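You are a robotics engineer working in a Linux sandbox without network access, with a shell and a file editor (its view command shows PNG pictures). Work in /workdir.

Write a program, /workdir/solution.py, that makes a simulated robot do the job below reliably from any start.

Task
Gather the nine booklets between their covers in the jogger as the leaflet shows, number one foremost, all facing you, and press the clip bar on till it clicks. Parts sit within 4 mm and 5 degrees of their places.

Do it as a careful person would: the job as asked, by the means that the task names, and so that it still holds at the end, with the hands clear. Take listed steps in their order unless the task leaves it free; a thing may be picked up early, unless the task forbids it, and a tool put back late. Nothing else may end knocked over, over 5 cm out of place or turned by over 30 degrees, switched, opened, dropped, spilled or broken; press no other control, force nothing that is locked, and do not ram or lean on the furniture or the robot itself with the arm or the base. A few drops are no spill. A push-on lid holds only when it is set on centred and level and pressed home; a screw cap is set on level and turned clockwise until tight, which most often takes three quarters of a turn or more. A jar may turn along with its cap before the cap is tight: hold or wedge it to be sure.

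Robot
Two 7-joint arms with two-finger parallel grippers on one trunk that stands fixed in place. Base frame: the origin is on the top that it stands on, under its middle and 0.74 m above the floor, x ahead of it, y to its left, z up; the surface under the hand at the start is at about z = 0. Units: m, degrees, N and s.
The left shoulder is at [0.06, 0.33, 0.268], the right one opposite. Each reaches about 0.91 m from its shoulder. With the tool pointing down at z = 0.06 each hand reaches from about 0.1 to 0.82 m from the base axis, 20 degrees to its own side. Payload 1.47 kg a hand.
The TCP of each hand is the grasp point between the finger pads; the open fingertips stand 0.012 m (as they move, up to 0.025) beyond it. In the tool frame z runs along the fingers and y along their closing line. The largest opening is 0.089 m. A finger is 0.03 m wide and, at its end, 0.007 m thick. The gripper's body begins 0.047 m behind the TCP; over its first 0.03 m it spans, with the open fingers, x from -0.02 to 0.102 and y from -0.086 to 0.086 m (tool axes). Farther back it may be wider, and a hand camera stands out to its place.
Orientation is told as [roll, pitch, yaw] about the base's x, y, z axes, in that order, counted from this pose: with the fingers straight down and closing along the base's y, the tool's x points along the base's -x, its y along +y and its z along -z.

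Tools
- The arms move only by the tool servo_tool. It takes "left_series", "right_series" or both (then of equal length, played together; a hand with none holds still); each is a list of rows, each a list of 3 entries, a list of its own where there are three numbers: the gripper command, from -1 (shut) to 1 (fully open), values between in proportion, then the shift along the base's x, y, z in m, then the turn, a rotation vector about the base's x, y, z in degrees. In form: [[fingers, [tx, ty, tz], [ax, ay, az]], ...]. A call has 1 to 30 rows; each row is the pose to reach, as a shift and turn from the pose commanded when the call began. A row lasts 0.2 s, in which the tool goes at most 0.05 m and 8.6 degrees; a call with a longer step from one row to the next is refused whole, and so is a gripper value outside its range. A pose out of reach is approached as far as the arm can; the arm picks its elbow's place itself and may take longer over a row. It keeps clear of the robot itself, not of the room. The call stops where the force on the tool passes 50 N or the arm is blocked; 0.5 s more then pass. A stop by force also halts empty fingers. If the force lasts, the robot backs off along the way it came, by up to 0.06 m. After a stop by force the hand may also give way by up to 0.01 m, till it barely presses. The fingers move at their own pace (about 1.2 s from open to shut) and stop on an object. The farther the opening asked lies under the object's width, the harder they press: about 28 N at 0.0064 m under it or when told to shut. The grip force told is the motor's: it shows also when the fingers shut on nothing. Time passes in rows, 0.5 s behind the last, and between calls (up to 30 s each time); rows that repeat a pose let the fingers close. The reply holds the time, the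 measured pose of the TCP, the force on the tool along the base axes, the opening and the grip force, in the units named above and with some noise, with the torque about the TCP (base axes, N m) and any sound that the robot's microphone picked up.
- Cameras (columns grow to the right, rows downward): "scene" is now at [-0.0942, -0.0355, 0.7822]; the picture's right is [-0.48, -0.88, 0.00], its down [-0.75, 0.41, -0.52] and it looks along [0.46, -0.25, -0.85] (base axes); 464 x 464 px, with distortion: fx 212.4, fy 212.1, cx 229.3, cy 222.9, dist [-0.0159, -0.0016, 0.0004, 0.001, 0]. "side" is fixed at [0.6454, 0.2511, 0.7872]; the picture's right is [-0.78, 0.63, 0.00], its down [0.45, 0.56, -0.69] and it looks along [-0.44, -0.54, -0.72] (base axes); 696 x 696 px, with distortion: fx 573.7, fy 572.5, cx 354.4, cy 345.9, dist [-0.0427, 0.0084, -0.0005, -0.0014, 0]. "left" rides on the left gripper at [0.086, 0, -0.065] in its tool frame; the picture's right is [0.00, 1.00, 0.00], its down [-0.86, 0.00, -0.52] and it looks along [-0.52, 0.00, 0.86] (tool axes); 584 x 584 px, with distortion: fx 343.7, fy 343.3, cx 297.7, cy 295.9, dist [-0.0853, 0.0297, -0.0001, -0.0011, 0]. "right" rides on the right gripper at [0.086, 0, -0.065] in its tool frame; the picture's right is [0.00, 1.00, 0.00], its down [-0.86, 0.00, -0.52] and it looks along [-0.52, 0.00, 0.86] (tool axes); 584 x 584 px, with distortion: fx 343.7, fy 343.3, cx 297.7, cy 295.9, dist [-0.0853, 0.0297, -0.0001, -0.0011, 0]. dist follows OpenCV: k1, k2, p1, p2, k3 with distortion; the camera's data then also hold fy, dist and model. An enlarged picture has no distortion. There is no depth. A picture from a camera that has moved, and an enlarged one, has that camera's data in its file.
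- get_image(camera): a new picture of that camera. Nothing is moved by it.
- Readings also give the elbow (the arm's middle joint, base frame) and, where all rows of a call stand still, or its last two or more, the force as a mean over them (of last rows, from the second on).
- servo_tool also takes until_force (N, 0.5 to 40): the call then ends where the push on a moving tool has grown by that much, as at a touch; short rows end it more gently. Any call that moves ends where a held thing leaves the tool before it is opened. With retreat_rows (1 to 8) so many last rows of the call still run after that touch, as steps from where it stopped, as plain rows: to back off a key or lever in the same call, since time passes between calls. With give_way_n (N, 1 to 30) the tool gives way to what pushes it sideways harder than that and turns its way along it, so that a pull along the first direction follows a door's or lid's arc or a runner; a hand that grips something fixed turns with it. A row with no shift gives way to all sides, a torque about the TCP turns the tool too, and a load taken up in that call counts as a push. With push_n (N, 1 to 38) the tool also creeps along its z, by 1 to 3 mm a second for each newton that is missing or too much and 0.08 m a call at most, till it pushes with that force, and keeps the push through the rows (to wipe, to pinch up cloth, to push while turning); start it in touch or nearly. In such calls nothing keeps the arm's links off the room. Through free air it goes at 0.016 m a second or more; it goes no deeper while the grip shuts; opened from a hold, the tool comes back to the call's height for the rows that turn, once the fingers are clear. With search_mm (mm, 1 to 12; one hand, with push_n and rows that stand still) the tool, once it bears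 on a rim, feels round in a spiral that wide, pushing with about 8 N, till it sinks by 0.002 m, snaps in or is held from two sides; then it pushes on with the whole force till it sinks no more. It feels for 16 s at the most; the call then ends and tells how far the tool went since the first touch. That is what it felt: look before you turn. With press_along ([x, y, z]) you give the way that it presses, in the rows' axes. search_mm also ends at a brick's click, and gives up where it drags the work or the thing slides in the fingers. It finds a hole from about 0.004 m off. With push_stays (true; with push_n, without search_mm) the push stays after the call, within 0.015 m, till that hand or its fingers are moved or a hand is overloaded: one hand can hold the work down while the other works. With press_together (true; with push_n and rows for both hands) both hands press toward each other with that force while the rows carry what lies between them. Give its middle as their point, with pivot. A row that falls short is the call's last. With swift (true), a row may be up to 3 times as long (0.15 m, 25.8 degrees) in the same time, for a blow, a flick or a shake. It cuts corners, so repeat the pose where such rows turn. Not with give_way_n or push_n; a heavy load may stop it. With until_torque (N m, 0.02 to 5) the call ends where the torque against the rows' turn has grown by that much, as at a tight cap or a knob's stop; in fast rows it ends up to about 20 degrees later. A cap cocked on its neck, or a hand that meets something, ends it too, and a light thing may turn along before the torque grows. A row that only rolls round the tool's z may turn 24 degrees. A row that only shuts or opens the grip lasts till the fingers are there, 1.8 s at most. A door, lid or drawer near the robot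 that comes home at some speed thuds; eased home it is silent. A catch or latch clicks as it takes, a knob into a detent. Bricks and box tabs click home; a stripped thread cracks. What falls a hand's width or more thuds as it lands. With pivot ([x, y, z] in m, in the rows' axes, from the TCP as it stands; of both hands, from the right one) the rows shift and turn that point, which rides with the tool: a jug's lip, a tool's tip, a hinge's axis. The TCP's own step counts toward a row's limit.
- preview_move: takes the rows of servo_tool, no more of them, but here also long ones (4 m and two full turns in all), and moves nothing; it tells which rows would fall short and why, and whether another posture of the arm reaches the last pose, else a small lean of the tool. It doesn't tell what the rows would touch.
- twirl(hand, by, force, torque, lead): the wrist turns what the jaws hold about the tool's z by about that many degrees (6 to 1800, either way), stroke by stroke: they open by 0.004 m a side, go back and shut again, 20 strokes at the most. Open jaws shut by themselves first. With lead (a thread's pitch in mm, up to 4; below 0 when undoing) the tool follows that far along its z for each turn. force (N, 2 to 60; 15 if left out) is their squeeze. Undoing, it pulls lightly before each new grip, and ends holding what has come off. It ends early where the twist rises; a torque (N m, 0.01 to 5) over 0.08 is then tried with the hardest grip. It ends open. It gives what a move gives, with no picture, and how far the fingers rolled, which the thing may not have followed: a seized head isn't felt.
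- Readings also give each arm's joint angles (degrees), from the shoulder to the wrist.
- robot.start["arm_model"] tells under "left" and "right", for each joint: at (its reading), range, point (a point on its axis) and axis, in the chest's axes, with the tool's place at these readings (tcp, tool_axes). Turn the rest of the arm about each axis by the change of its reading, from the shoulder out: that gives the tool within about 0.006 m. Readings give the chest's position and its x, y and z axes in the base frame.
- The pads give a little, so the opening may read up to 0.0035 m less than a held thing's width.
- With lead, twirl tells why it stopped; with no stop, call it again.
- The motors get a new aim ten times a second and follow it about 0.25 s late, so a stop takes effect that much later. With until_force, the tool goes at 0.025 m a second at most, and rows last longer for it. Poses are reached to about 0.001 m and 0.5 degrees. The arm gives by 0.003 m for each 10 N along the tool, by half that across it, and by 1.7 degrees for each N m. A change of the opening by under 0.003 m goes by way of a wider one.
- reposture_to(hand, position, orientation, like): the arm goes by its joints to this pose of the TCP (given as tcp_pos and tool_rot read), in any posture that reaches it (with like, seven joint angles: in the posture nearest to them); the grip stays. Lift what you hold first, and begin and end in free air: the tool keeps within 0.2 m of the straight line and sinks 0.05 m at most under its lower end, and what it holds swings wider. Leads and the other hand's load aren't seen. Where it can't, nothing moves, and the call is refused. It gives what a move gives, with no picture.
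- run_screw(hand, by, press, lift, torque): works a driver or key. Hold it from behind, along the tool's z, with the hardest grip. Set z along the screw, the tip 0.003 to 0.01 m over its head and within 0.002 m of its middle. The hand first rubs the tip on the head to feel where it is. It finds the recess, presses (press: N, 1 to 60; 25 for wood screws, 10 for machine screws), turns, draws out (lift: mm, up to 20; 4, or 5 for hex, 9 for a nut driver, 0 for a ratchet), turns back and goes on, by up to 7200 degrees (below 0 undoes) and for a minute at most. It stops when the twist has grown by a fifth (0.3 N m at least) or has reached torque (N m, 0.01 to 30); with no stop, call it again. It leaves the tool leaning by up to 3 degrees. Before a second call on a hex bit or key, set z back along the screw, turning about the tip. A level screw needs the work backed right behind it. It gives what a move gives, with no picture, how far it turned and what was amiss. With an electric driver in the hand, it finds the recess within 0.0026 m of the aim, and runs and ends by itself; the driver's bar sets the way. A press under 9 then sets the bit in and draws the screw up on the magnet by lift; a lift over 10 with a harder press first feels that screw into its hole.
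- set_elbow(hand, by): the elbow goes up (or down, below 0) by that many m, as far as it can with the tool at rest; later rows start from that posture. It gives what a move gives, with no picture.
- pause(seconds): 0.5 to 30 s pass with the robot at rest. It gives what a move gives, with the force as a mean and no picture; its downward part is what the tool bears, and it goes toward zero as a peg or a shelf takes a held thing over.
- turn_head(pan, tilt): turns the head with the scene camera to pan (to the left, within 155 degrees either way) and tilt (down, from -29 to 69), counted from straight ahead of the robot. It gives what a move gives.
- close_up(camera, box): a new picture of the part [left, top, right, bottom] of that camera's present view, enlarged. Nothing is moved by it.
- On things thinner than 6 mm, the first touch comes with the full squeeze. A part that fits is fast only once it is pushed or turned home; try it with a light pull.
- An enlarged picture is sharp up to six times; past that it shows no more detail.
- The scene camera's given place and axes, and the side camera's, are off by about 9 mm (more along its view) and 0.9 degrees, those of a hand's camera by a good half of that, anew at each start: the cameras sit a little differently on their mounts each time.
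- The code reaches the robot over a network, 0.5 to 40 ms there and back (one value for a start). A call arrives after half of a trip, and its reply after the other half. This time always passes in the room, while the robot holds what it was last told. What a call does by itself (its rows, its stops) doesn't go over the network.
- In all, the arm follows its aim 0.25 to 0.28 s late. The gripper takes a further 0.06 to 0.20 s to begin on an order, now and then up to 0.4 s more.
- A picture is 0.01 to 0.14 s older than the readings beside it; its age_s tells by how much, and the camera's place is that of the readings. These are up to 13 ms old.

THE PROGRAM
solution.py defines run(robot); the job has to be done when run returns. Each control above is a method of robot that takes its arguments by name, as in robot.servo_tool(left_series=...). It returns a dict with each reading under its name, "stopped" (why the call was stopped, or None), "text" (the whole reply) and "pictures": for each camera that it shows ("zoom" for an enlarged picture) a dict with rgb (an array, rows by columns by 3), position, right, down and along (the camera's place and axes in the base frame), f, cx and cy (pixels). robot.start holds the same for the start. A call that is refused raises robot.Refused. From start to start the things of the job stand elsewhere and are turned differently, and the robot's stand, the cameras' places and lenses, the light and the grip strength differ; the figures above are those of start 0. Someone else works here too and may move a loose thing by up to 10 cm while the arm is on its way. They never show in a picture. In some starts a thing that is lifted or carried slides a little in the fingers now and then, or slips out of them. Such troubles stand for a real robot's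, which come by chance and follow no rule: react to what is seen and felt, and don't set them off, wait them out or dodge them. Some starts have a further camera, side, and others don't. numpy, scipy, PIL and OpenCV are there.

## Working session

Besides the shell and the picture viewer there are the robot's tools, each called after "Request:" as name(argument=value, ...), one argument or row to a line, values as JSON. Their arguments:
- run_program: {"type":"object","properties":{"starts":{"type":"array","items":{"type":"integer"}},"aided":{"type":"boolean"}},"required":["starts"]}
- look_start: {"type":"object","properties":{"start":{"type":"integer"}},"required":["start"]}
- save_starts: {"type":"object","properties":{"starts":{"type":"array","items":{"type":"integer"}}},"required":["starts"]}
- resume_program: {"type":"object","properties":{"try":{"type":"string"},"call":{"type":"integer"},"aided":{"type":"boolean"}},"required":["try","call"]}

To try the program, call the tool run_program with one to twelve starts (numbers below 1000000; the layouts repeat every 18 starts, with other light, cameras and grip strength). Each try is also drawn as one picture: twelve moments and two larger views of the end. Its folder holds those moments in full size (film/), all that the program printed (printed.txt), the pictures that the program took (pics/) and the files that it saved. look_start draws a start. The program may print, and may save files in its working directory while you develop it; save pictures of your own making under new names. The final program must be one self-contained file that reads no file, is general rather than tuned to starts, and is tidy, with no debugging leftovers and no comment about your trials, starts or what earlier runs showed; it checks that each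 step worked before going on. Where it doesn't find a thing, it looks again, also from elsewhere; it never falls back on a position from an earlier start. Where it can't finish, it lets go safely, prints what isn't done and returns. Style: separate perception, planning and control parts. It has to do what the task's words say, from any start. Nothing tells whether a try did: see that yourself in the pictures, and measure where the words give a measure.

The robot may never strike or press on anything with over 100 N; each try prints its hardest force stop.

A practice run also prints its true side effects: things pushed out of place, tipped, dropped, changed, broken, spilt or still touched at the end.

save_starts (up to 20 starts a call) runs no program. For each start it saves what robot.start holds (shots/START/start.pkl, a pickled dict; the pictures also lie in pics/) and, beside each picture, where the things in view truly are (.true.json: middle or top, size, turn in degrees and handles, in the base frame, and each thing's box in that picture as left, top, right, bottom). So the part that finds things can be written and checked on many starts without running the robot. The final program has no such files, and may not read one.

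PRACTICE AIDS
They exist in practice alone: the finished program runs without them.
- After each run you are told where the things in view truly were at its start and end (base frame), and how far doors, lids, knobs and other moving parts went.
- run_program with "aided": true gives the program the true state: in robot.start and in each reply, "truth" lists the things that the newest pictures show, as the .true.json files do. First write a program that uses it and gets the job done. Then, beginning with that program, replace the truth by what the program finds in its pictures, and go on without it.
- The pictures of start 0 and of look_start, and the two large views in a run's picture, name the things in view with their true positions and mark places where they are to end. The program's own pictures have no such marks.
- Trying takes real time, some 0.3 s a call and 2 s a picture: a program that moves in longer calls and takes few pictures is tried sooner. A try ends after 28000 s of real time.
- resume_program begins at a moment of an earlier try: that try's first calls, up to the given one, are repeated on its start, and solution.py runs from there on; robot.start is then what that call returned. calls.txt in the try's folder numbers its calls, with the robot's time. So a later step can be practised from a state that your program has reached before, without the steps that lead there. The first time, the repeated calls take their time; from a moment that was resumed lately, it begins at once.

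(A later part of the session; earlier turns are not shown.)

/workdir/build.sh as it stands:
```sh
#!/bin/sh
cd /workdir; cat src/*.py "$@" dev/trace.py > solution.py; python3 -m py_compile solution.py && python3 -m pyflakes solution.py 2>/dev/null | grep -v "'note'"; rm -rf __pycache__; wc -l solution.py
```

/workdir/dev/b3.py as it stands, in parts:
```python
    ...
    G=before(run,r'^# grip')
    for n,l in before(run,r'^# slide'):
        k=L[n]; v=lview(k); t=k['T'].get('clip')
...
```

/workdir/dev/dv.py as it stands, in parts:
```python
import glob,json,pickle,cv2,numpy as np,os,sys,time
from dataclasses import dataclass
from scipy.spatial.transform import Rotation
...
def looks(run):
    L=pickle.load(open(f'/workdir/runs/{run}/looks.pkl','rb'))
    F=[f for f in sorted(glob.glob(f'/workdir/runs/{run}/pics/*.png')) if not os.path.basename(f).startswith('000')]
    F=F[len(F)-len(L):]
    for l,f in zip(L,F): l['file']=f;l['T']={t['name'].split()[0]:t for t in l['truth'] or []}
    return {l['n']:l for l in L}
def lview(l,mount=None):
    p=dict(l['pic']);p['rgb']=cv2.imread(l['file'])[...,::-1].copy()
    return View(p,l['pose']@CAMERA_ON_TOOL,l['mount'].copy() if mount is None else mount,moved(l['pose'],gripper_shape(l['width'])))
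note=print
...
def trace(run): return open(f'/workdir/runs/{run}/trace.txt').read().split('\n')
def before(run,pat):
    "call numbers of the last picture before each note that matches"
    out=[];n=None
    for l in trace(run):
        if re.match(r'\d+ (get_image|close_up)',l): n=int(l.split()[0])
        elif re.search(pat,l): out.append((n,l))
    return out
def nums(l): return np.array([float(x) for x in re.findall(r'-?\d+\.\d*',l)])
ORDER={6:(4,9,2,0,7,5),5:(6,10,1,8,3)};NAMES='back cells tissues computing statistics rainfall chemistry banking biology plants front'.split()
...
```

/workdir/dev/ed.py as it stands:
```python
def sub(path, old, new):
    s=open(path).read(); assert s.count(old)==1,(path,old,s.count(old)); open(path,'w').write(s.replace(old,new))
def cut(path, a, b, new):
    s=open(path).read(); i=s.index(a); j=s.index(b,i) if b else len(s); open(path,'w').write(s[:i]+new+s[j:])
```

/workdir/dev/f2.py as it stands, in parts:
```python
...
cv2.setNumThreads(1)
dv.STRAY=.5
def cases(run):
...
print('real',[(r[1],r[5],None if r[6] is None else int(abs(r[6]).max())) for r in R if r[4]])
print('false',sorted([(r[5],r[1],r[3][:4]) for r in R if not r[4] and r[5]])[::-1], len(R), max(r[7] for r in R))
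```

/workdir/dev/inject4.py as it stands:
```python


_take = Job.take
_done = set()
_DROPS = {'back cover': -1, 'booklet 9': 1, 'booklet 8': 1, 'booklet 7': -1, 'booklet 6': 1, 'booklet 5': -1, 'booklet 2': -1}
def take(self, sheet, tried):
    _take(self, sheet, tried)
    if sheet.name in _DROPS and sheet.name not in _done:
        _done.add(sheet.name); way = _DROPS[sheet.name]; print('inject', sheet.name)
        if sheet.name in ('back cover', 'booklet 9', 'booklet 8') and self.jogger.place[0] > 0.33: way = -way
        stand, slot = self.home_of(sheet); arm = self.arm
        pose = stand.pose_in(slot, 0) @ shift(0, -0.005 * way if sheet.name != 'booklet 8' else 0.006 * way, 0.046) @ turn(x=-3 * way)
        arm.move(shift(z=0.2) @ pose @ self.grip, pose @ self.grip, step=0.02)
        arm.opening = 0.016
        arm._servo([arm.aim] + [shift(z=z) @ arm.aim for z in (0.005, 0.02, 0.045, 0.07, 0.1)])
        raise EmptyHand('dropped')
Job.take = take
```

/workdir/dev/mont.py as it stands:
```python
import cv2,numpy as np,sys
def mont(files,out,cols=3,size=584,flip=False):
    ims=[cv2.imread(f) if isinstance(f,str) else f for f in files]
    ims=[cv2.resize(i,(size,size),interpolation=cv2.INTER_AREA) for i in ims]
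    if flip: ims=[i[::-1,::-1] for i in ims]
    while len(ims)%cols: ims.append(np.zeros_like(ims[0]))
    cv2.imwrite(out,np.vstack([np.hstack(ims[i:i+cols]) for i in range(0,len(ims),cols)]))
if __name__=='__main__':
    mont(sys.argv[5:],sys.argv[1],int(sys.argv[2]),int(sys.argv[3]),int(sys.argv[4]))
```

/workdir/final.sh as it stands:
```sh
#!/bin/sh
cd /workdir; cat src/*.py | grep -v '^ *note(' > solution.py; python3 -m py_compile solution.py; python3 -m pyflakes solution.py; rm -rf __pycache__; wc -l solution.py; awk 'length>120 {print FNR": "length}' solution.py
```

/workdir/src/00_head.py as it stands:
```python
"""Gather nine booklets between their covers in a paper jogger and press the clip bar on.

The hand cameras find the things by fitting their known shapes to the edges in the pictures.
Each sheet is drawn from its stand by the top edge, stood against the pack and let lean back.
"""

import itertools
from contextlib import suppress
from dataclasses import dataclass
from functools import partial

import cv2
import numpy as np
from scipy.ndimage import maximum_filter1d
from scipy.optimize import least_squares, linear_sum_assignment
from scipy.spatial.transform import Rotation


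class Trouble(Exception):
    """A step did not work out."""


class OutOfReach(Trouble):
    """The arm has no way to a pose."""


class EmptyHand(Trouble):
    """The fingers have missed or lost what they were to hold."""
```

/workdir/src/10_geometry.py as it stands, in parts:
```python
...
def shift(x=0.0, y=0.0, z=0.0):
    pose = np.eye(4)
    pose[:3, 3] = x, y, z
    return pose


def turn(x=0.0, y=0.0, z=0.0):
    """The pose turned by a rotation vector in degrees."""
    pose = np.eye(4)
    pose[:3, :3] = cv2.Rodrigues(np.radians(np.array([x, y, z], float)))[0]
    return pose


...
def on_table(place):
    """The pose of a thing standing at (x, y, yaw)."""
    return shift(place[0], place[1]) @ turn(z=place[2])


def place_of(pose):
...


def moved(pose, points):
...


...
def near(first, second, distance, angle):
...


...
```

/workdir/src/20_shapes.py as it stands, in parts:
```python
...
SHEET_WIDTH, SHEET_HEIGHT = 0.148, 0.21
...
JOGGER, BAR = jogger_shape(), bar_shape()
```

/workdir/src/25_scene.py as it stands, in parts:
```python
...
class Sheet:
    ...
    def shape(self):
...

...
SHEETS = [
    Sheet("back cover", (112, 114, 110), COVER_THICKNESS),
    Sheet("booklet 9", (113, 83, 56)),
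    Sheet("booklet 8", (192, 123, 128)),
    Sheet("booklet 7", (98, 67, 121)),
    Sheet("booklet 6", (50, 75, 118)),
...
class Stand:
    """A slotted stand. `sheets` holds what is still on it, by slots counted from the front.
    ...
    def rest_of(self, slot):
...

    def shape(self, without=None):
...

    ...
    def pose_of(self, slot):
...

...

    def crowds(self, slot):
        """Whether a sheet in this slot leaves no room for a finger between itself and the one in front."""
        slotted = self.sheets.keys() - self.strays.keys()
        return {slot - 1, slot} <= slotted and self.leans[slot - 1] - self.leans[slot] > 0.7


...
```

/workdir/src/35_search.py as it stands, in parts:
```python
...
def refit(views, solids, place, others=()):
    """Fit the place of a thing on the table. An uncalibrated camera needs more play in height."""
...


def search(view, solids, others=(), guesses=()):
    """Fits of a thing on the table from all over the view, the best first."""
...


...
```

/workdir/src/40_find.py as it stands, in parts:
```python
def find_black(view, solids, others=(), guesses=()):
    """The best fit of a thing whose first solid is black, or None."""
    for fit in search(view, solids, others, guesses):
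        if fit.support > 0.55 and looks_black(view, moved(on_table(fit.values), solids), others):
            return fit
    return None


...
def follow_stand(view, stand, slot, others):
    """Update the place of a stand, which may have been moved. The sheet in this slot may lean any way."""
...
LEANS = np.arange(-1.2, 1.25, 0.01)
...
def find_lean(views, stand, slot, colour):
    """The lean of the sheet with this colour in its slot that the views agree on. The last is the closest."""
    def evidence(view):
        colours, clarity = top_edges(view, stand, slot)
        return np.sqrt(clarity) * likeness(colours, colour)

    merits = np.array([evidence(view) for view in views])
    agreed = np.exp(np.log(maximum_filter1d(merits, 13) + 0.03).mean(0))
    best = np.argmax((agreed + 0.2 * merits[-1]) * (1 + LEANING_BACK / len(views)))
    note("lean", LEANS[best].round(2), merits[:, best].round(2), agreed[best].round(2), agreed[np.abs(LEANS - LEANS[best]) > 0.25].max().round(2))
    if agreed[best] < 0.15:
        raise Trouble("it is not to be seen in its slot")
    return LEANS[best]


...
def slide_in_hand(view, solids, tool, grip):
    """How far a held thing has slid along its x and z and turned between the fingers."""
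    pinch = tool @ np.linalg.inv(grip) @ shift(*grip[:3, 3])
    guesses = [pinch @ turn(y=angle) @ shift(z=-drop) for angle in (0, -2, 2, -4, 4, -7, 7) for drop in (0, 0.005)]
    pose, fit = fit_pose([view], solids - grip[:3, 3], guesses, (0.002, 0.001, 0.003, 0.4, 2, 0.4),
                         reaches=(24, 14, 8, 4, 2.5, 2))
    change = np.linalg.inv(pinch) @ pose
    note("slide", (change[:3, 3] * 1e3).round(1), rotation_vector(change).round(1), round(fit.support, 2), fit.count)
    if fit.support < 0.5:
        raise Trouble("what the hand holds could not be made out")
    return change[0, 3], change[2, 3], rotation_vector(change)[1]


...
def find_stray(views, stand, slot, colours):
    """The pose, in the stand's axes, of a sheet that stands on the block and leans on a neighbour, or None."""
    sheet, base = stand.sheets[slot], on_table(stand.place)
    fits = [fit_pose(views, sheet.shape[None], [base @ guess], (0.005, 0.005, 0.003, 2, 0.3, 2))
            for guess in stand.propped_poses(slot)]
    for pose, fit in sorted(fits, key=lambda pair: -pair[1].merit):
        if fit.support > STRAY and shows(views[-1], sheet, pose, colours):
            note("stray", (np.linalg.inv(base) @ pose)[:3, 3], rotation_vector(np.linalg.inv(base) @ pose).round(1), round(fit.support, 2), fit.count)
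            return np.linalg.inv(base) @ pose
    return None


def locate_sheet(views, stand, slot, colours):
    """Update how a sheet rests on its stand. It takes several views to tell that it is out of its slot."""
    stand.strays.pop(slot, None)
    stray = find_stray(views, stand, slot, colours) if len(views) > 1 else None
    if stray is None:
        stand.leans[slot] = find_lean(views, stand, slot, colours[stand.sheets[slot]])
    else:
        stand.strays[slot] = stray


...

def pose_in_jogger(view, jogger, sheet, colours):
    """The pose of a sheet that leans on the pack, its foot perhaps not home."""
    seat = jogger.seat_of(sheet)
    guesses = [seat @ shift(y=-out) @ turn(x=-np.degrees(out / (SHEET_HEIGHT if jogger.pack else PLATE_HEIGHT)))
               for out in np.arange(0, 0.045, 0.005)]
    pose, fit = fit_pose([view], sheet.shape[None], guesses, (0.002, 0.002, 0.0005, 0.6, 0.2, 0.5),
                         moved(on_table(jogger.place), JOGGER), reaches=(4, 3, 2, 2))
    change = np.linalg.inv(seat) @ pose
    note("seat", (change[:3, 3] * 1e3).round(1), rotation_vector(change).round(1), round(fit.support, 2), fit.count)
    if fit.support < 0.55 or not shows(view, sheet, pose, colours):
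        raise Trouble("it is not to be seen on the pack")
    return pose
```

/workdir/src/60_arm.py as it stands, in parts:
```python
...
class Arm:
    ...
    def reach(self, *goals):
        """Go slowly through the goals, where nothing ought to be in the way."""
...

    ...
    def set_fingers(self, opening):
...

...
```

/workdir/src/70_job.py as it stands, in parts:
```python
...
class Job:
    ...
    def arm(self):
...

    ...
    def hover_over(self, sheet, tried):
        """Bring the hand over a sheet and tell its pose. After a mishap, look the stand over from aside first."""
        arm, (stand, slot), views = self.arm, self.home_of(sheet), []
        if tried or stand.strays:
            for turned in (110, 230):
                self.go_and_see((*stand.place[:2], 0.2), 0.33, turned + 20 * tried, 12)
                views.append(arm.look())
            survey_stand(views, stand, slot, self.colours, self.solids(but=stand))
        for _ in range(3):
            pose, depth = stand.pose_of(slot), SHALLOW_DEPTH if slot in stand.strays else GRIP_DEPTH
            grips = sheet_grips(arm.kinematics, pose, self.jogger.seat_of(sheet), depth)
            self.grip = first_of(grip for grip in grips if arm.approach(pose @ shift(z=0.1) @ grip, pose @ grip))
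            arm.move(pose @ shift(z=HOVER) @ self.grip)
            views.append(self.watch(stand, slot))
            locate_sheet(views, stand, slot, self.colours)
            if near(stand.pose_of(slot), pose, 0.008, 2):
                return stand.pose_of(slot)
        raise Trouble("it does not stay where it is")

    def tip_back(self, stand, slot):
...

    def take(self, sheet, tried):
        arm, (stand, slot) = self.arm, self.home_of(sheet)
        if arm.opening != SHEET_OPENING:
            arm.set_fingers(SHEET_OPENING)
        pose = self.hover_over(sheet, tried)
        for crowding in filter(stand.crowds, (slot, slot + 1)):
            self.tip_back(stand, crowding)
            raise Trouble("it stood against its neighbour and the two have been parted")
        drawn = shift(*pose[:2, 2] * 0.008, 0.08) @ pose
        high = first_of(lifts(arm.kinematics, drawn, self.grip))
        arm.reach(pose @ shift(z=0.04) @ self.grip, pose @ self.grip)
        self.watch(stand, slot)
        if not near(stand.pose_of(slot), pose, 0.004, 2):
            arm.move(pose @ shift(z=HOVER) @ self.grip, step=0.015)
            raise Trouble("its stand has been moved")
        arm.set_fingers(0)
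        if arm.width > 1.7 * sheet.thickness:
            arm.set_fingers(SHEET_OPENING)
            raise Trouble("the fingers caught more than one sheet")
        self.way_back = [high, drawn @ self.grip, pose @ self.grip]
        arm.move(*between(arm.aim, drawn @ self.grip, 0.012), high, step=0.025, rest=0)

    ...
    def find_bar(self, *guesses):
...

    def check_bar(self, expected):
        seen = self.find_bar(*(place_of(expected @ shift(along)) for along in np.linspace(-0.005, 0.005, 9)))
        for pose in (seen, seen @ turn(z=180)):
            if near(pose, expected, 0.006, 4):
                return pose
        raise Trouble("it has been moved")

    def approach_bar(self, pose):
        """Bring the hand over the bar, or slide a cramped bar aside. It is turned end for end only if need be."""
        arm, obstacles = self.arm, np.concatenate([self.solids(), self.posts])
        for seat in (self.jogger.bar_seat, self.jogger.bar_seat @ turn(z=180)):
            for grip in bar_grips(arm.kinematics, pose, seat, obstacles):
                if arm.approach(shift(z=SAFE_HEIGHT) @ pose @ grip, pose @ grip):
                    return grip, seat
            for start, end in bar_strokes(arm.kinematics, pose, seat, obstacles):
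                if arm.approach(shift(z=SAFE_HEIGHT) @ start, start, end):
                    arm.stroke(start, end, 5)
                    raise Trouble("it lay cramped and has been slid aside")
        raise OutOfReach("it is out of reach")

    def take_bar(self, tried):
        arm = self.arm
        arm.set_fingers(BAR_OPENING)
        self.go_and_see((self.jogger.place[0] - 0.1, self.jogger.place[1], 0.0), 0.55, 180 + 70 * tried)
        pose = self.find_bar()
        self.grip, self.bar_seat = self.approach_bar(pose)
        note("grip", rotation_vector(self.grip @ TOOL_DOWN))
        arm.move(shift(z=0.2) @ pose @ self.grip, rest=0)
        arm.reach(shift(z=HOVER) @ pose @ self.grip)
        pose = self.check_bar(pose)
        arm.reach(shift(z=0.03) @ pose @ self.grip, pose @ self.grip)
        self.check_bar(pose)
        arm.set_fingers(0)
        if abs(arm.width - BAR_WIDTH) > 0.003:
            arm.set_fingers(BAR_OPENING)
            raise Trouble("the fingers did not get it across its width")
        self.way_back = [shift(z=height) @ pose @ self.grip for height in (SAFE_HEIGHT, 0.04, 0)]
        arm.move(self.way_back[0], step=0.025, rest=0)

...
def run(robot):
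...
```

```bash
cd /workdir && cat > /tmp/e.py <<'EOF'
exec(open('dev/ed.py').read())
p='src/40_find.py'
sub(p,'fit.support > STRAY','fit.support > 0.79')
sub(p,"""    guesses = [pinch @ turn(y=angle) @ shift(z=-drop) for angle in (0, -2, 2, -4, 4, -7, 7) for drop in (0, 0.005)]
""","""    guesses = [pinch @ turn(y=angle) @ shift(along, 0, -drop)
               for angle in (0, -2, 2, -4, 4, -7, 7) for drop in (0, 0.005) for along in (0, -0.004, 0.004)]
""")
p='src/70_job.py'
sub(p,"np.linspace(-0.005, 0.005, 9)","np.linspace(-0.01, 0.01, 21)")
sub(p,"near(pose, expected, 0.006, 4)","near(pose, expected, 0.01, 4)")
sub(p,"""        self.check_bar(pose)
        arm.set_fingers(0)""","""        pose = self.check_bar(pose)
        arm.reach(pose @ self.grip)
        arm.set_fingers(0)""")
EOF
python3 /tmp/e.py; cd dev; cat > f4.py <<'EOF'
import dv
from dv import *
from multiprocessing import Pool
cv2.setNumThreads(1)
def go(run):
    try:
        L=looks(run);b=before(run,'^# bar')[-3:];n4,old=before(run,'^# slide')[-1]
        t=L[b[0][0]]['T']['clip'];true=on_table((*t['centre'][:2],t['yaw']))
    except Exception as e: return None
    out=[]
    for n,_ in b:
        v=lview(L[n]);f=find_black(v,BAR,(),[place_of(true@shift(a+.0004)) for a in np.linspace(-.01,.01,21)])
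        out.append(None if f is None else (moved(np.linalg.inv(true),(*f.values[:2],0))[:2]*1e3).round().astype(int).tolist())
    grip=np.linalg.inv(true)@L[b[-1][0]]['pose'];notes=[];dv.note=lambda *a:notes.append(a)
    try: slide_in_hand(lview(L[n4]),BAR,L[n4]['pose'],grip)
    except Trouble: pass
    return f"{run[:3]}/{run[9:]} {out} {notes[0][1]} {notes[0][2][1]} {notes[0][3]}".replace(', ',',')
R=[r for r in sorted(os.listdir('../runs')) if r[:3] in ('015','016','017','018','022')]
with Pool(2) as P: print('\n'.join(x for x in P.map(go,R) if x))
EOF
OMP_NUM_THREADS=1 OPENBLAS_NUM_THREADS=1 python3 f4.py
```

```text
015/12 [[-1,0],[-1,0],[-1,0]] [-0.5  0.3 -0.4] -0.6 0.71
015/13 [[-1,-2],[0,0],[0,0]] [-0.6 -0.8 -0.8] -0.6 0.68
015/15 [[-1,-1],[-1,0],[-1,0]] [-0.2  0.2 -2.9] 1.9 0.86
015/16 [[-3,1],[-1,0],[-2,0]] [-2.3 -0.2  0.1] -1.9 0.69
015/17 [[0,0],[1,0],[0,1]] [-0.2  0.1 -3.2] -1.5 0.72
015/8 [[0,-1],[0,0],[-1,0]] [-0.6 -0.3  0.2] -0.5 0.93
017/14 [[0,0],[0,1],[0,1]] [ 0.5  1.5 -0.6] 0.3 0.93
017/15 [[-1,0],[-1,0],[-2,0]] [-0.7  0.3 -2.9] 2.2 0.92
017/4 [[-1,-1],[-1,-1],[-1,0]] [-0.5  0.  -0.2] 0.3 0.87
017/8 [[-1,0],[-1,0],[-1,0]] [-0.4 -0.4  0.2] -0.3 0.94
018/0 [[-1,0],[0,0],[0,-1]] [-1.1 -1.4  0.3] -2.5 0.8
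018/1 [[0,-1],[0,-1],[1,0]] [ 0.9 -1.1  0.3] 0.1 0.88
018/10 [[0,-2],[1,0],[1,0]] [1.1 0.4 0.1] -0.5 0.85
018/3 [[-2,-1],[0,0],[0,-1]] [-0.4 -1.5  0.6] -0.0 0.95
022/1759 [[0,-1],[0,0],[0,0]] [-0.4  0.3  0.1] -0.4 0.8
022/961 [[-1,1],[-8,0],[0,0]] [-0.3  0.3 -0. ] -0.3 0.82
```

```bash
cd /workdir && cat > /tmp/e.py <<'EOF'
exec(open('dev/ed.py').read())
p='src/70_job.py'
cut(p,"    def check_bar(","    def approach_bar(",'''    def check_bar(self, expected, play):
        """Measure the bar anew, allowing for some play along its length."""
        seen = self.find_bar(*(place_of(expected @ shift(along)) for along in np.arange(-play, play, 0.001)))
        for pose in (seen, seen @ turn(z=180)):
            if near(pose, expected, play + 0.006, 4):
                return pose
        raise Trouble("it has been moved")

''')
sub(p,"""        pose = self.check_bar(pose)
        arm.reach(shift(z=0.03)""","""        pose = self.check_bar(pose, 0.004)
        arm.reach(shift(z=0.03)""")
sub(p,"pose = self.check_bar(pose)\n","pose = self.check_bar(pose, 0.011)\n")
sub(p,"""        for crowding in filter(stand.crowds, (slot, slot + 1)):
            self.tip_back(stand, crowding)
""","""        if stand.crowds(slot) or stand.crowds(slot + 1):
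            self.tip_back(stand, slot if stand.crowds(slot) else slot + 1)
""")
sub('dev/inject4.py',"if sheet.name in _DROPS and","if abs(self.jogger.place[1] + 0.224) + abs(self.jogger.place[0] - 0.35) > 0.004 and sheet.name in _DROPS and")
sub('dev/inject4.py',"-0.005 * way if sheet.name != 'booklet 8' else 0.006 * way","-0.012 * way if sheet.name in ('booklet 6', 'booklet 5') else 0.007 * way")
EOF
python3 /tmp/e.py; ./build.sh dev/inject4.py
```

```text
1532 solution.py
```

Request:
run_program(
  starts=[1560,1161,3],
  aided=true,
)

```text
start 1560: the program ran to its end; ended at 636 s after 286 calls; force stops 0; side effects: none; picture: runs/023_start1560/film.png
truly, at the start (base frame, m): paper jogger middle [0.35, -0.224, 0.082], turned -78.0 degrees; back cover middle [0.386, -0.466, 0.113], turned -91.0 degrees; cells booklet middle [0.262, 0.064, 0.113], turned -62.0 degrees; tissues booklet middle [0.35, -0.465, 0.113], turned -91.0 degrees; computing booklet middle [0.325, 0.098, 0.113], turned -62.0 degrees; statistics booklet middle [0.278, -0.463, 0.113], turned -91.0 degrees; rainfall booklet middle [0.458, -0.468, 0.113], turned -91.0 degrees; chemistry booklet middle [0.199, 0.03, 0.113], turned -62.0 degrees; banking booklet middle [0.422, -0.467, 0.113], turned -91.0 degrees; biology booklet middle [0.294, 0.081, 0.113], turned -62.0 degrees; plants booklet middle [0.314, -0.464, 0.113], turned -91.0 degrees; front cover middle [0.231, 0.047, 0.113], turned -62.0 degrees; clip bar middle [0.199, -0.22, 0.011], turned -84.0 degrees; long slotted stand middle [0.36, -0.465, 0.024], turned -91.0 degrees; short slotted stand middle [0.255, 0.06, 0.024], turned -62.0 degrees; leaflet middle [0.618, -0.299, 0.133], turned -82.0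 degrees
truly, at the end (base frame, m): paper jogger middle [0.35, -0.224, 0.082], turned -78.0 degrees; back cover middle [0.376, -0.218, 0.121], turned -78.0 degrees; cells booklet middle [0.374, -0.218, 0.122], turned -78.0 degrees; tissues booklet middle [0.372, -0.219, 0.122], turned -78.0 degrees; computing booklet middle [0.37, -0.219, 0.123], turned -78.0 degrees; statistics booklet middle [0.368, -0.22, 0.124], turned -78.0 degrees; rainfall booklet middle [0.366, -0.22, 0.125], turned -78.0 degrees; chemistry booklet middle [0.364, -0.221, 0.125], turned -78.0 degrees; banking booklet middle [0.362, -0.221, 0.126], turned -78.0 degrees; biology booklet middle [0.36, -0.221, 0.127], turned -78.0 degrees; plants booklet middle [0.358, -0.222, 0.128], turned -78.0 degrees; front cover middle [0.356, -0.223, 0.128], turned -78.0 degrees; clip bar middle [0.398, -0.213, 0.215], turned -77.0 degrees; leaflet middle [0.618, -0.299, 0.133], turned -82.0 degrees; long slotted stand middle [0.36, -0.465, 0.024], turned -91.0 degrees
booklet 9: the fingers are empty
booklet 7: the fingers are empty
clip bar: the fingers are empty
Done: the pack is gathered and clipped.

start 1161: the program ran to its end; ended at 816 s after 398 calls; force stops 0; side effects: none; picture: runs/023_start1161/film.png
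truly, at the start (base frame, m): paper jogger middle [0.364, -0.194, 0.082], turned 92.0 degrees; back cover middle [0.332, -0.451, 0.113], turned -56.0 degrees; cells booklet middle [0.244, 0.052, 0.113], turned -107.0 degrees; tissues booklet middle [0.301, -0.472, 0.113], turned -56.0 degrees; computing booklet middle [0.312, 0.031, 0.113], turned -107.0 degrees; statistics booklet middle [0.241, -0.511, 0.113], turned -56.0 degrees; rainfall booklet middle [0.391, -0.412, 0.113], turned -56.0 degrees; chemistry booklet middle [0.175, 0.074, 0.113], turned -107.0 degrees; banking booklet middle [0.361, -0.432, 0.113], turned -56.0 degrees; biology booklet middle [0.278, 0.042, 0.113], turned -107.0 degrees; plants booklet middle [0.271, -0.492, 0.113], turned -56.0 degrees; front cover middle [0.21, 0.063, 0.113], turned -107.0 degrees; clip bar middle [0.177, -0.151, 0.011], turned -96.0 degrees; short slotted stand middle [0.236, 0.055, 0.024], turned -107.0 degrees; long slotted stand middle [0.31, -0.466, 0.024], turned -56.0 degrees
truly, at the end (base frame, m): paper jogger middle [0.364, -0.194, 0.082], turned 92.0 degrees; back cover middle [0.338, -0.195, 0.121], turned 92.0 degrees; cells booklet middle [0.34, -0.194, 0.122], turned 92.0 degrees; tissues booklet middle [0.342, -0.195, 0.123], turned 92.0 degrees; computing booklet middle [0.344, -0.194, 0.123], turned 92.0 degrees; statistics booklet middle [0.346, -0.195, 0.124], turned 92.0 degrees; rainfall booklet middle [0.364, -0.432, 0.147], turned -56.0 degrees; chemistry booklet middle [0.166, 0.077, 0.113], turned -107.0 degrees; banking booklet middle [0.348, -0.441, 0.113], turned -56.0 degrees; biology booklet middle [0.263, 0.046, 0.113], turned -107.0 degrees; plants booklet middle [0.271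, -0.491, 0.113], turned -56.0 degrees; front cover middle [0.194, 0.068, 0.113], turned -107.0 degrees; clip bar middle [0.177, -0.151, 0.011], turned -96.0 degrees; long slotted stand middle [0.31, -0.466, 0.024], turned -56.0 degrees; leaflet middle [0.661, -0.333, 0.133], turned -83.0 degrees
inject back cover
back cover: dropped
inject booklet 9
booklet 9: dropped
booklet 9: the hand met something
inject booklet 8
booklet 8: dropped
inject booklet 7
booklet 7: dropped
booklet 7: it is not to be seen in its slot
booklet 7: it is not to be seen in its slot
booklet 7: it is not to be seen in its slot
booklet 7: it is not to be seen in its slot
booklet 7: the fingertips did not meet it
booklet 7: its stand could not be made out
booklet 6: the fingers are empty
inject booklet 6
booklet 6: dropped
inject booklet 5
booklet 5: dropped
booklet 5: its stand could not be made out
booklet 5: its stand could not be made out
booklet 5: its stand could not be made out
booklet 5: its stand could not be made out
booklet 5: its stand could not be made out
booklet 5: its stand could not be made out
booklet 5: its stand could not be made out
Stopped: gave up on the booklet 5
Not done: booklet 5, booklet 4, booklet 3, booklet 2, booklet 1, front cover, clip bar

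start 3: the program ran to its end; ended at 914 s after 414 calls; force stops 0; side effects: none; picture: runs/023_start3/film.png
truly, at the start (base frame, m): paper jogger middle [0.337, -0.242, 0.082], turned 92.0 degrees; back cover middle [0.358, -0.499, 0.113], turned -77.0 degrees; cells booklet middle [0.274, 0.078, 0.113], turned -92.0 degrees; tissues booklet middle [0.323, -0.507, 0.113], turned -77.0 degrees; computing booklet middle [0.346, 0.075, 0.113], turned -92.0 degrees; statistics booklet middle [0.252, -0.524, 0.113], turned -77.0 degrees; rainfall booklet middle [0.428, -0.483, 0.113], turned -77.0 degrees; chemistry booklet middle [0.202, 0.081, 0.113], turned -92.0 degrees; banking booklet middle [0.393, -0.491, 0.113], turned -77.0 degrees; biology booklet middle [0.31, 0.076, 0.113], turned -92.0 degrees; plants booklet middle [0.288, -0.515, 0.113], turned -77.0 degrees; front cover middle [0.239, 0.079, 0.113], turned -92.0 degrees; clip bar middle [0.197, -0.184, 0.011], turned -93.0 degrees; leaflet middle [0.628, -0.097, 0.133], turned -92.0 degrees; long slotted stand middle [0.332, -0.505, 0.024], turned -77.0 degrees; short slotted stand middle [0.266, 0.078, 0.024], turned -92.0 degrees
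truly, at the end (base frame, m): paper jogger middle [0.337, -0.242, 0.082], turned 92.0 degrees; back cover middle [0.311, -0.243, 0.121], turned 92.0 degrees; cells booklet middle [0.313, -0.243, 0.122], turned 92.0 degrees; tissues booklet middle [0.315, -0.242, 0.122], turned 92.0 degrees; computing booklet middle [0.317, -0.242, 0.123], turned 92.0 degrees; statistics booklet middle [0.319, -0.243, 0.124], turned 92.0 degrees; rainfall booklet middle [0.321, -0.243, 0.125], turned 92.0 degrees; chemistry booklet middle [0.323, -0.242, 0.125], turned 92.0 degrees; banking booklet middle [0.325, -0.242, 0.126], turned 92.0 degrees; biology booklet middle [0.328, -0.242, 0.127], turned 92.0 degrees; plants booklet middle [0.33, -0.242, 0.128], turned 92.0 degrees; front cover middle [0.332, -0.242, 0.128], turned 92.0 degrees; clip bar middle [0.289, -0.243, 0.215], turned 92.0 degrees; long slotted stand middle [0.332, -0.505, 0.024], turned -77.0 degrees
inject back cover
back cover: dropped
inject booklet 9
booklet 9: dropped
inject booklet 8
booklet 8: dropped
inject booklet 7
booklet 7: dropped
inject booklet 6
booklet 6: dropped
inject booklet 5
booklet 5: dropped
inject booklet 2
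booklet 2: dropped
clip bar: it lay cramped and has been slid aside
Done: the pack is gathered and clipped.
```

```bash
cd /workdir && cp keep/solution_019.py solution.py
```

```text
(no output)
```

```bash
cd /workdir/dev && sed -i 's/^dv.STRAY=.5/exec(compile(open("..\/src\/40_find.py").read().replace("fit.support > 0.79","fit.support > 0.5"),"x","exec"),dv.__dict__);find_stray=dv.find_stray/; s/\[::-1\], len(R)/[::-1][:8], len(R)/' f2.py && OMP_NUM_THREADS=1 OPENBLAS_NUM_THREADS=1 python3 f2.py 023_start1161 023_start3; awk '/inject booklet 5/,0' ../runs/023_start1161/trace.txt | grep -E "^#|get_im" | grep -v "^# lean" | cut -c1-150 | head -16; python3 - <<'EOF'
from dv import *
run='023_start1161';L=looks(run)
a=[n for n,l in before(run,'booklet 7: it is not')][0];b=[n for n,l in before(run,'booklet 5: its stand')][0];c=[n for n,l in before(run,'met something')][0]
for n,ks in ((a,('computing','biology','front')),(b,('rainfall','banking')),(c,('cells','biology','front'))): print(n,[(k,L[n]['T'][k]['centre'],L[n]['T'][k]['tilt']) for k in ks if k in L[n]['T']])
W=np.hstack([cv2.resize(cv2.imread(L[n]['file']),(450,450)) for n in (a,b,c)]);cv2.imwrite('/tmp/a.png',W)
EOF
```

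```text
real [(56, 0.98, 1), (60, 0.94, 1), (88, 0.76, 3), (92, 0.79, 1), (100, 0.87, 0), (104, 0.84, 1), (138, 0.97, 1), (142, 0.95, 2), (176, 0.75, 0), (180, 0.73, 2), (187, 0.7, 4), (191, 0.61, 5), (198, 0.66, 5), (202, 0.64, 2), (209, 0.7, 4), (213, 0.64, 1), (220, 0.74, 10), (224, 0.67, 4), (235, 0.88, 2), (239, 0.88, 2), (245, 0.95, 1), (249, 0.91, 3), (299, 0.95, 0), (303, 0.86, 1), (337, 0.74, 1), (343, 0, None), (349, 0.71, 1), (353, 0.78, 1), (360, 0.74, 1), (364, 0.8, 1), (371, 0.72, 1), (375, 0.77, 0), (382, 0.74, 0), (386, 0.8, 1), (393, 0.72, 1), (397, 0.78, 0), (56, 0.89, 2), (60, 0.79, 2), (96, 0.88, 5), (100, 0.86, 5), (134, 0.98, 2), (138, 0.9, 2), (173, 0.88, 1), (177, 0.89, 1), (211, 0.93, 2), (215, 0.83, 1), (249, 0.87, 3), (253, 0.83, 1), (325, 0.96, 1), (329, 0.88, 2)]
false [(0.82, 235, 'fron'), (0.72, 176, 'fron'), (0.71, 233, 'bank'), (0.71, 118, 'bank'), (0.7, 195, 'bank'), (0.7, 187, 'fron'), (0.7, 160, 'fron'), (0.69, 220, 'fron')] 181 2.0
#! inject booklet 5
#! booklet 5: dropped
# == booklet 5
334 get_image {'camera': 'right'} 
337 get_image {'camera': 'right'} 
# survey [0.93 1.   0.98 1.03 0.99 1.01] [] Fit(values=array([  0.3098,  -0.4663, -56.5355]), support=0.511219512195122, count=1025)
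# stand 6 Fit(values=array([  0.3101,  -0.4659, -56.5164]), support=0.4338235294117647, count=408)
#! booklet 5: its stand could not be made out
# == booklet 5
340 get_image {'camera': 'right'} 
343 get_image {'camera': 'right'} 
# survey [0.93 0.99 0.98 1.03 0.99 1.01] [] Fit(values=array([  0.31  ,  -0.4659, -56.5303]), support=0.5441729323308271, count=1064)
# rival Fit(values=array([  0.3096,  -0.4658, -56.5123]), support=0.5220417633410673, count=431) Fit(values=array([  0.2196,  -0.5253, -56.5374]), sup
# stand 6 Fit(values=array([  0.2196,  -0.5253, -56.5374]), support=0.5626598465473146, count=391)
#! booklet 5: its stand could not be made out
# == booklet 5
180 [('computing', [0.291, 0.038, 0.153], 4), ('biology', [0.277, 0.042, 0.113], 5), ('front', [0.194, 0.068, 0.113], 6)]
337 [('rainfall', [0.364, -0.432, 0.147], 20), ('banking', [0.348, -0.441, 0.113], 5)]
92 [('cells', [0.225, 0.059, 0.153], 2), ('biology', [0.278, 0.042, 0.113], 5), ('front', [0.21, 0.063, 0.113], 6)]
```

View /tmp/a.png

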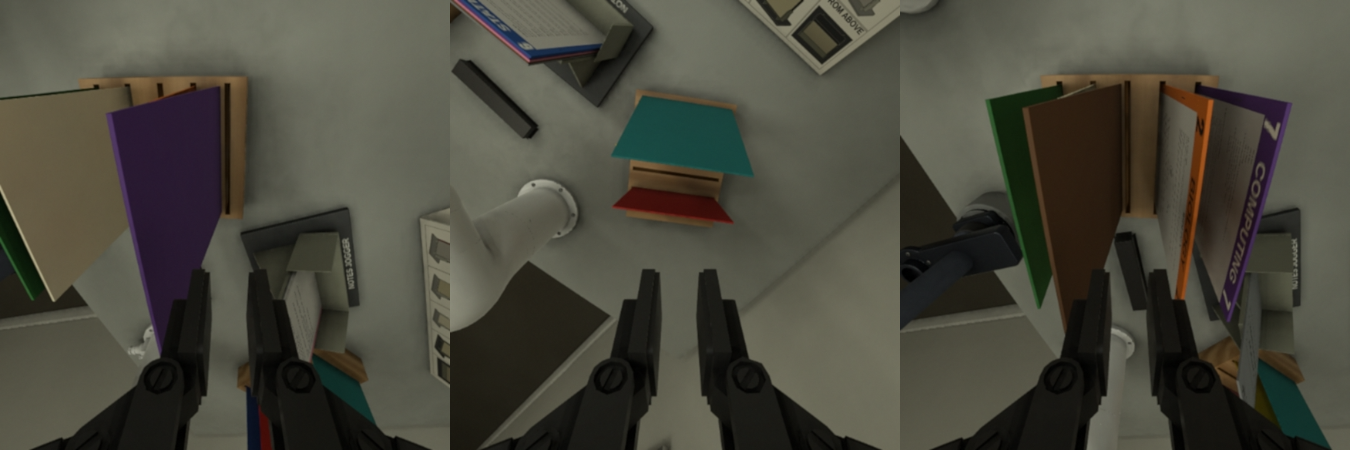

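```bash
cd /workdir && cat > /tmp/e.py <<'EOF'
exec(open('dev/ed.py').read())
sub('src/00_head.py',"from dataclasses","from copy import deepcopy\nfrom dataclasses")
p='src/25_scene.py'
sub(p,'    def crowds(','''    def prop(self, slot, pose):
        """Record that a sheet stands on the block. A neighbour that it would pass through has given way."""
        self.strays[slot] = pose
        for other in self.sheets:
            way = np.sign(other - slot)
            if way * moved(np.linalg.inv(pose) @ self.rest_of(other), (0, 0, SHEET_HEIGHT))[1] < -0.005:
                self.leans[other] = way

    def crowds(''')
p='src/40_find.py'
sub(p,'fit.support > 0.79','fit.support > 0.55')
sub(p,'''that the views agree on. The last is the closest."""''','''that the views agree on, or None. The last is the closest."""''')
sub(p,'''    if agreed[best] < 0.15:
        raise Trouble("it is not to be seen in its slot")
    return LEANS[best]
''','''    return LEANS[best] if agreed[best] > 0.15 else None
''')
cut(p,'def locate_sheet(','def pose_in_jogger(','''def update_lean(views, stand, slot, colours):
    """Update how a sheet leans and tell whether it was seen in its slot."""
    lean = find_lean(views, stand, slot, colours[stand.sheets[slot]])
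    if lean is not None:
        stand.leans[slot] = lean
    return lean is not None


def locate_sheet(views, stand, slot, colours):
    """Update how a sheet rests on its stand and tell whether it was seen. Finding a stray takes several views."""
    def merit(model):
        return refit(views, model.shape(), model.place).merit

    stand.strays.pop(slot, None)
    slotted = update_lean(views, stand, slot, colours)
    if len(views) > 1 and (stray := find_stray(views, stand, slot, colours)) is not None:
        rival = deepcopy(stand)
        rival.prop(slot, stray)
        note("merits", int(merit(rival)), int(merit(stand)), slotted)
        if merit(rival) > merit(stand):
            stand.prop(slot, stray)
    return slotted or slot in stand.strays


def survey_stand(views, stand, slot, colours, others):
    """Update a stand after a mishap with one sheet, in which either its sheets have shifted or the whole of it."""
    leans = stand.leans.copy()
    for other in stand.sheets.keys() - {slot}:
        update_lean(views, stand, other, colours)
    stand.strays = {}
    locate_sheet(views, stand, slot, colours)
    note("survey", stand.leans, list(stand.strays), round(refit(views, stand.shape(), stand.place, others).support, 2))
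    if refit(views, stand.shape(), stand.place, others).support < 0.6:
        stand.leans, stand.strays = leans, {}
    follow_stand(views[-1], stand, slot, others)


''')
sub('src/70_job.py','''            locate_sheet(views, stand, slot, self.colours)
''','''            if not locate_sheet(views, stand, slot, self.colours):
                raise Trouble("it is not to be seen on its stand")
''')
EOF
python3 /tmp/e.py; cd dev; cat > f5.py <<'EOF'
import dv
from dv import *
from multiprocessing import Pool
cv2.setNumThreads(1)
def cases(run):
    L=looks(run);txt='\n'.join(trace(run));l=re.search(r'# colours (.*?\]\])',txt)[1];cols=dict(zip(SHEETS,np.array(eval(l),float)));out=[];P={}
    for part in txt.split('# == '):
        name=part.split('\n')[0]
        if '# survey' in part:
            i=[s.name for s in SHEETS].index(name);k=6 if i in ORDER[6] else 5;s=Stand(k);s.place=P[k]
            s.sheets={j:SHEETS[o] for j,o in enumerate(ORDER[k]) if o>=i}
            out.append((run,[L[int(n)] for n in re.findall(r'(\d+) get_image',part)[:3]],s,ORDER[k].index(i),cols,NAMES[i]))
        for l in part.split('\n'):
            if l.startswith('# stand') and nums(l)[3]>.58: P[int(l.split()[2])]=nums(l)[:3]
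    return out
def go(i):
    run,ls,s,slot,cols,nm=C[i];notes=[];dv.note=lambda *a:notes.append(a);V=[lview(l) for l in ls];res=[]
    t=next((l['T'][nm] for l in ls if nm in l['T']),None);real=bool(t and t['centre'][2]>.12)
    try:
        survey_stand(V[:2],s,slot,cols,np.zeros((0,8,3)));res.append(slot in s.strays)
        if len(V)>2: follow_stand(V[2],s,slot,np.zeros((0,8,3)));res.append(slot in s.strays if locate_sheet(V,s,slot,cols) else 'unseen')
    except Trouble as e: res.append('T')
    errs=[int(np.abs(moved(s.pose_of(j),(0,0,.105))-ls[0]['T'][n]['centre']).max()*1e3) for j in s.sheets if (n:=NAMES[SHEETS.index(s.sheets[j])]) in ls[0]['T']]
    return real,all(r==real for r in res) and max(errs)<7,run[9:],ls[0]['n'],nm,res,errs,[n[1]-n[2] for n in notes if n[0]=='merits'],[n[3] for n in notes if n[0]=='survey'][0]
C=[c for r in sys.argv[1:] for c in cases(r)]
with Pool(2) as P: R=P.map(go,range(len(C)))
for r in R:
    if not r[1]: print(r)
print(len(R),'real',sorted(m for r in R if r[0] for m in r[7])[:8],'false',sorted(m for r in R if not r[0] for m in r[7])[-8:],'support',sorted(r[8] for r in R)[:8])
EOF
OMP_NUM_THREADS=1 OPENBLAS_NUM_THREADS=1 python3 f5.py 023_start1161 023_start3 023_start1560 022_start961 022_start1759
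```

```text
(True, False, '1161', 85, 'cells', [True, True], [0, 17, 1, 0, 0], [310, 524], 0.76)
(True, False, '1161', 97, 'cells', [True, True], [9, 0, 4, 0, 0], [815, 666], 0.9)
(True, False, '1161', 217, 'computing', [False, True], [0, 0, 1, 3], [-5, 227], 0.78)
(False, False, '961', 69, 'back', [True, False], [0, 0, 0, 1, 0, 0], [10, -960], 0.84)
75 real [-5, 227, 239, 247, 247, 276, 277, 278] false [-165, -157, -150, -145, -119, -100, -30, 10] support [0.76, 0.76, 0.78, 0.78, 0.79, 0.81, 0.81, 0.82]
```

```bash
cd /workdir && ./build.sh dev/inject4.py
```

```text
1555 solution.py
```

Request:
run_program(
  starts=[1161,10],
  aided=true,
)

```text
start 1161: the program ran to its end; ended at 839 s after 394 calls; force stops 0; side effects: none; picture: runs/024_start1161/film.png
truly, at the start (base frame, m): paper jogger middle [0.364, -0.194, 0.082], turned 92.0 degrees; back cover middle [0.332, -0.451, 0.113], turned -56.0 degrees; cells booklet middle [0.244, 0.052, 0.113], turned -107.0 degrees; tissues booklet middle [0.301, -0.472, 0.113], turned -56.0 degrees; computing booklet middle [0.312, 0.031, 0.113], turned -107.0 degrees; statistics booklet middle [0.241, -0.511, 0.113], turned -56.0 degrees; rainfall booklet middle [0.391, -0.412, 0.113], turned -56.0 degrees; chemistry booklet middle [0.175, 0.074, 0.113], turned -107.0 degrees; banking booklet middle [0.361, -0.432, 0.113], turned -56.0 degrees; biology booklet middle [0.278, 0.042, 0.113], turned -107.0 degrees; plants booklet middle [0.271, -0.492, 0.113], turned -56.0 degrees; front cover middle [0.21, 0.063, 0.113], turned -107.0 degrees; clip bar middle [0.177, -0.151, 0.011], turned -96.0 degrees; short slotted stand middle [0.236, 0.055, 0.024], turned -107.0 degrees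; long slotted stand middle [0.31, -0.466, 0.024], turned -56.0 degrees
truly, at the end (base frame, m): paper jogger middle [0.364, -0.194, 0.082], turned 92.0 degrees; back cover middle [0.338, -0.194, 0.121], turned 92.0 degrees; cells booklet middle [0.34, -0.194, 0.122], turned 92.0 degrees; tissues booklet middle [0.342, -0.194, 0.122], turned 91.0 degrees; computing booklet middle [0.344, -0.194, 0.123], turned 91.0 degrees; statistics booklet middle [0.346, -0.194, 0.124], turned 91.0 degrees; rainfall booklet middle [0.348, -0.193, 0.125], turned 91.0 degrees; chemistry booklet middle [0.35, -0.193, 0.125], turned 91.0 degrees; banking booklet middle [0.352, -0.194, 0.126], turned 91.0 degrees; biology booklet middle [0.354, -0.193, 0.127], turned 91.0 degrees; plants booklet middle [0.356, -0.193, 0.128], turned 91.0 degrees; front cover middle [0.358, -0.193, 0.128], turned 91.0 degrees; clip bar middle [0.315, -0.195, 0.215], turned 91.0 degrees; short slotted stand middle [0.236, 0.055, 0.024], turned -107.0 degrees; long slotted stand middle [0.31, -0.466, 0.024], turned -56.0 degrees
inject back cover
back cover: dropped
inject booklet 9
booklet 9: dropped
inject booklet 8
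booklet 8: dropped
inject booklet 7
booklet 7: dropped
inject booklet 6
booklet 6: dropped
inject booklet 5
booklet 5: dropped
inject booklet 2
booklet 2: dropped
Done: the pack is gathered and clipped.

start 10: the program ran to its end; ended at 883 s after 405 calls; force stops 0; side effects: none; picture: runs/024_start10/film.png
truly, at the start (base frame, m): paper jogger middle [0.385, -0.176, 0.082], turned -179.0 degrees; back cover middle [0.351, -0.425, 0.113], turned -64.0 degrees; cells booklet middle [0.222, 0.047, 0.113], turned -110.0 degrees; tissues booklet middle [0.319, -0.441, 0.113], turned -64.0 degrees; computing booklet middle [0.29, 0.022, 0.113], turned -110.0 degrees; statistics booklet middle [0.254, -0.472, 0.113], turned -64.0 degrees; rainfall booklet middle [0.416, -0.394, 0.113], turned -64.0 degrees; chemistry booklet middle [0.154, 0.071, 0.113], turned -110.0 degrees; banking booklet middle [0.384, -0.41, 0.113], turned -64.0 degrees; biology booklet middle [0.256, 0.034, 0.113], turned -110.0 degrees; plants booklet middle [0.286, -0.456, 0.113], turned -64.0 degrees; front cover middle [0.189, 0.058, 0.113], turned -110.0 degrees; clip bar middle [0.246, -0.167, 0.011], turned -88.0 degrees; long slotted stand middle [0.328, -0.437, 0.024], turned -64.0 degrees; leaflet middle [0.665, -0.311, 0.133], turned -94.0 degrees; short slotted stand middle [0.215, 0.049, 0.024], turned -110.0 degrees
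truly, at the end (base frame, m): paper jogger middle [0.385, -0.176, 0.082], turned -179.0 degrees; back cover middle [0.386, -0.202, 0.121], turned -179.0 degrees; cells booklet middle [0.385, -0.2, 0.122], turned -179.0 degrees; tissues booklet middle [0.385, -0.198, 0.122], turned -179.0 degrees; computing booklet middle [0.385, -0.196, 0.123], turned -179.0 degrees; statistics booklet middle [0.386, -0.194, 0.124], turned -179.0 degrees; rainfall booklet middle [0.385, -0.192, 0.125], turned -179.0 degrees; chemistry booklet middle [0.386, -0.19, 0.125], turned -179.0 degrees; banking booklet middle [0.385, -0.188, 0.126], turned -179.0 degrees; biology booklet middle [0.385, -0.186, 0.127], turned -179.0 degrees; plants booklet middle [0.385, -0.184, 0.128], turned -179.0 degrees; front cover middle [0.385, -0.182, 0.128], turned -179.0 degrees; clip bar middle [0.386, -0.225, 0.215], turned -179.0 degrees; long slotted stand middle [0.328, -0.437, 0.024], turned -64.0 degrees; leaflet middle [0.665, -0.311, 0.133], turned -94.0 degrees
inject back cover
back cover: dropped
inject booklet 9
booklet 9: dropped
inject booklet 8
booklet 8: dropped
inject booklet 7
booklet 7: dropped
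inject booklet 6
booklet 6: dropped
inject booklet 5
booklet 5: dropped
inject booklet 2
booklet 2: dropped
clip bar: it lay cramped and has been slid aside
Done: the pack is gathered and clipped.
```

```bash
cd /workdir && ./final.sh 2>&1 | grep -v pyflakes
```

```text
1477 solution.py
```

```bash
cd /workdir && grep -nE "note\(|inject|truth|_Trace|open\(|pickle" solution.py; tail -9 solution.py; cp solution.py keep/solution_025.py
```

```text
def run(robot):
    job = Job(robot)
    for part in (job.work, job.withdraw):
        try:
            part()
        except (Trouble, robot.Refused) as trouble:
            print(f"Stopped: {trouble}")
    print(f"Not done: {', '.join(job.left_over())}" if job.left_over() else "Done: the pack is gathered and clipped.")
```

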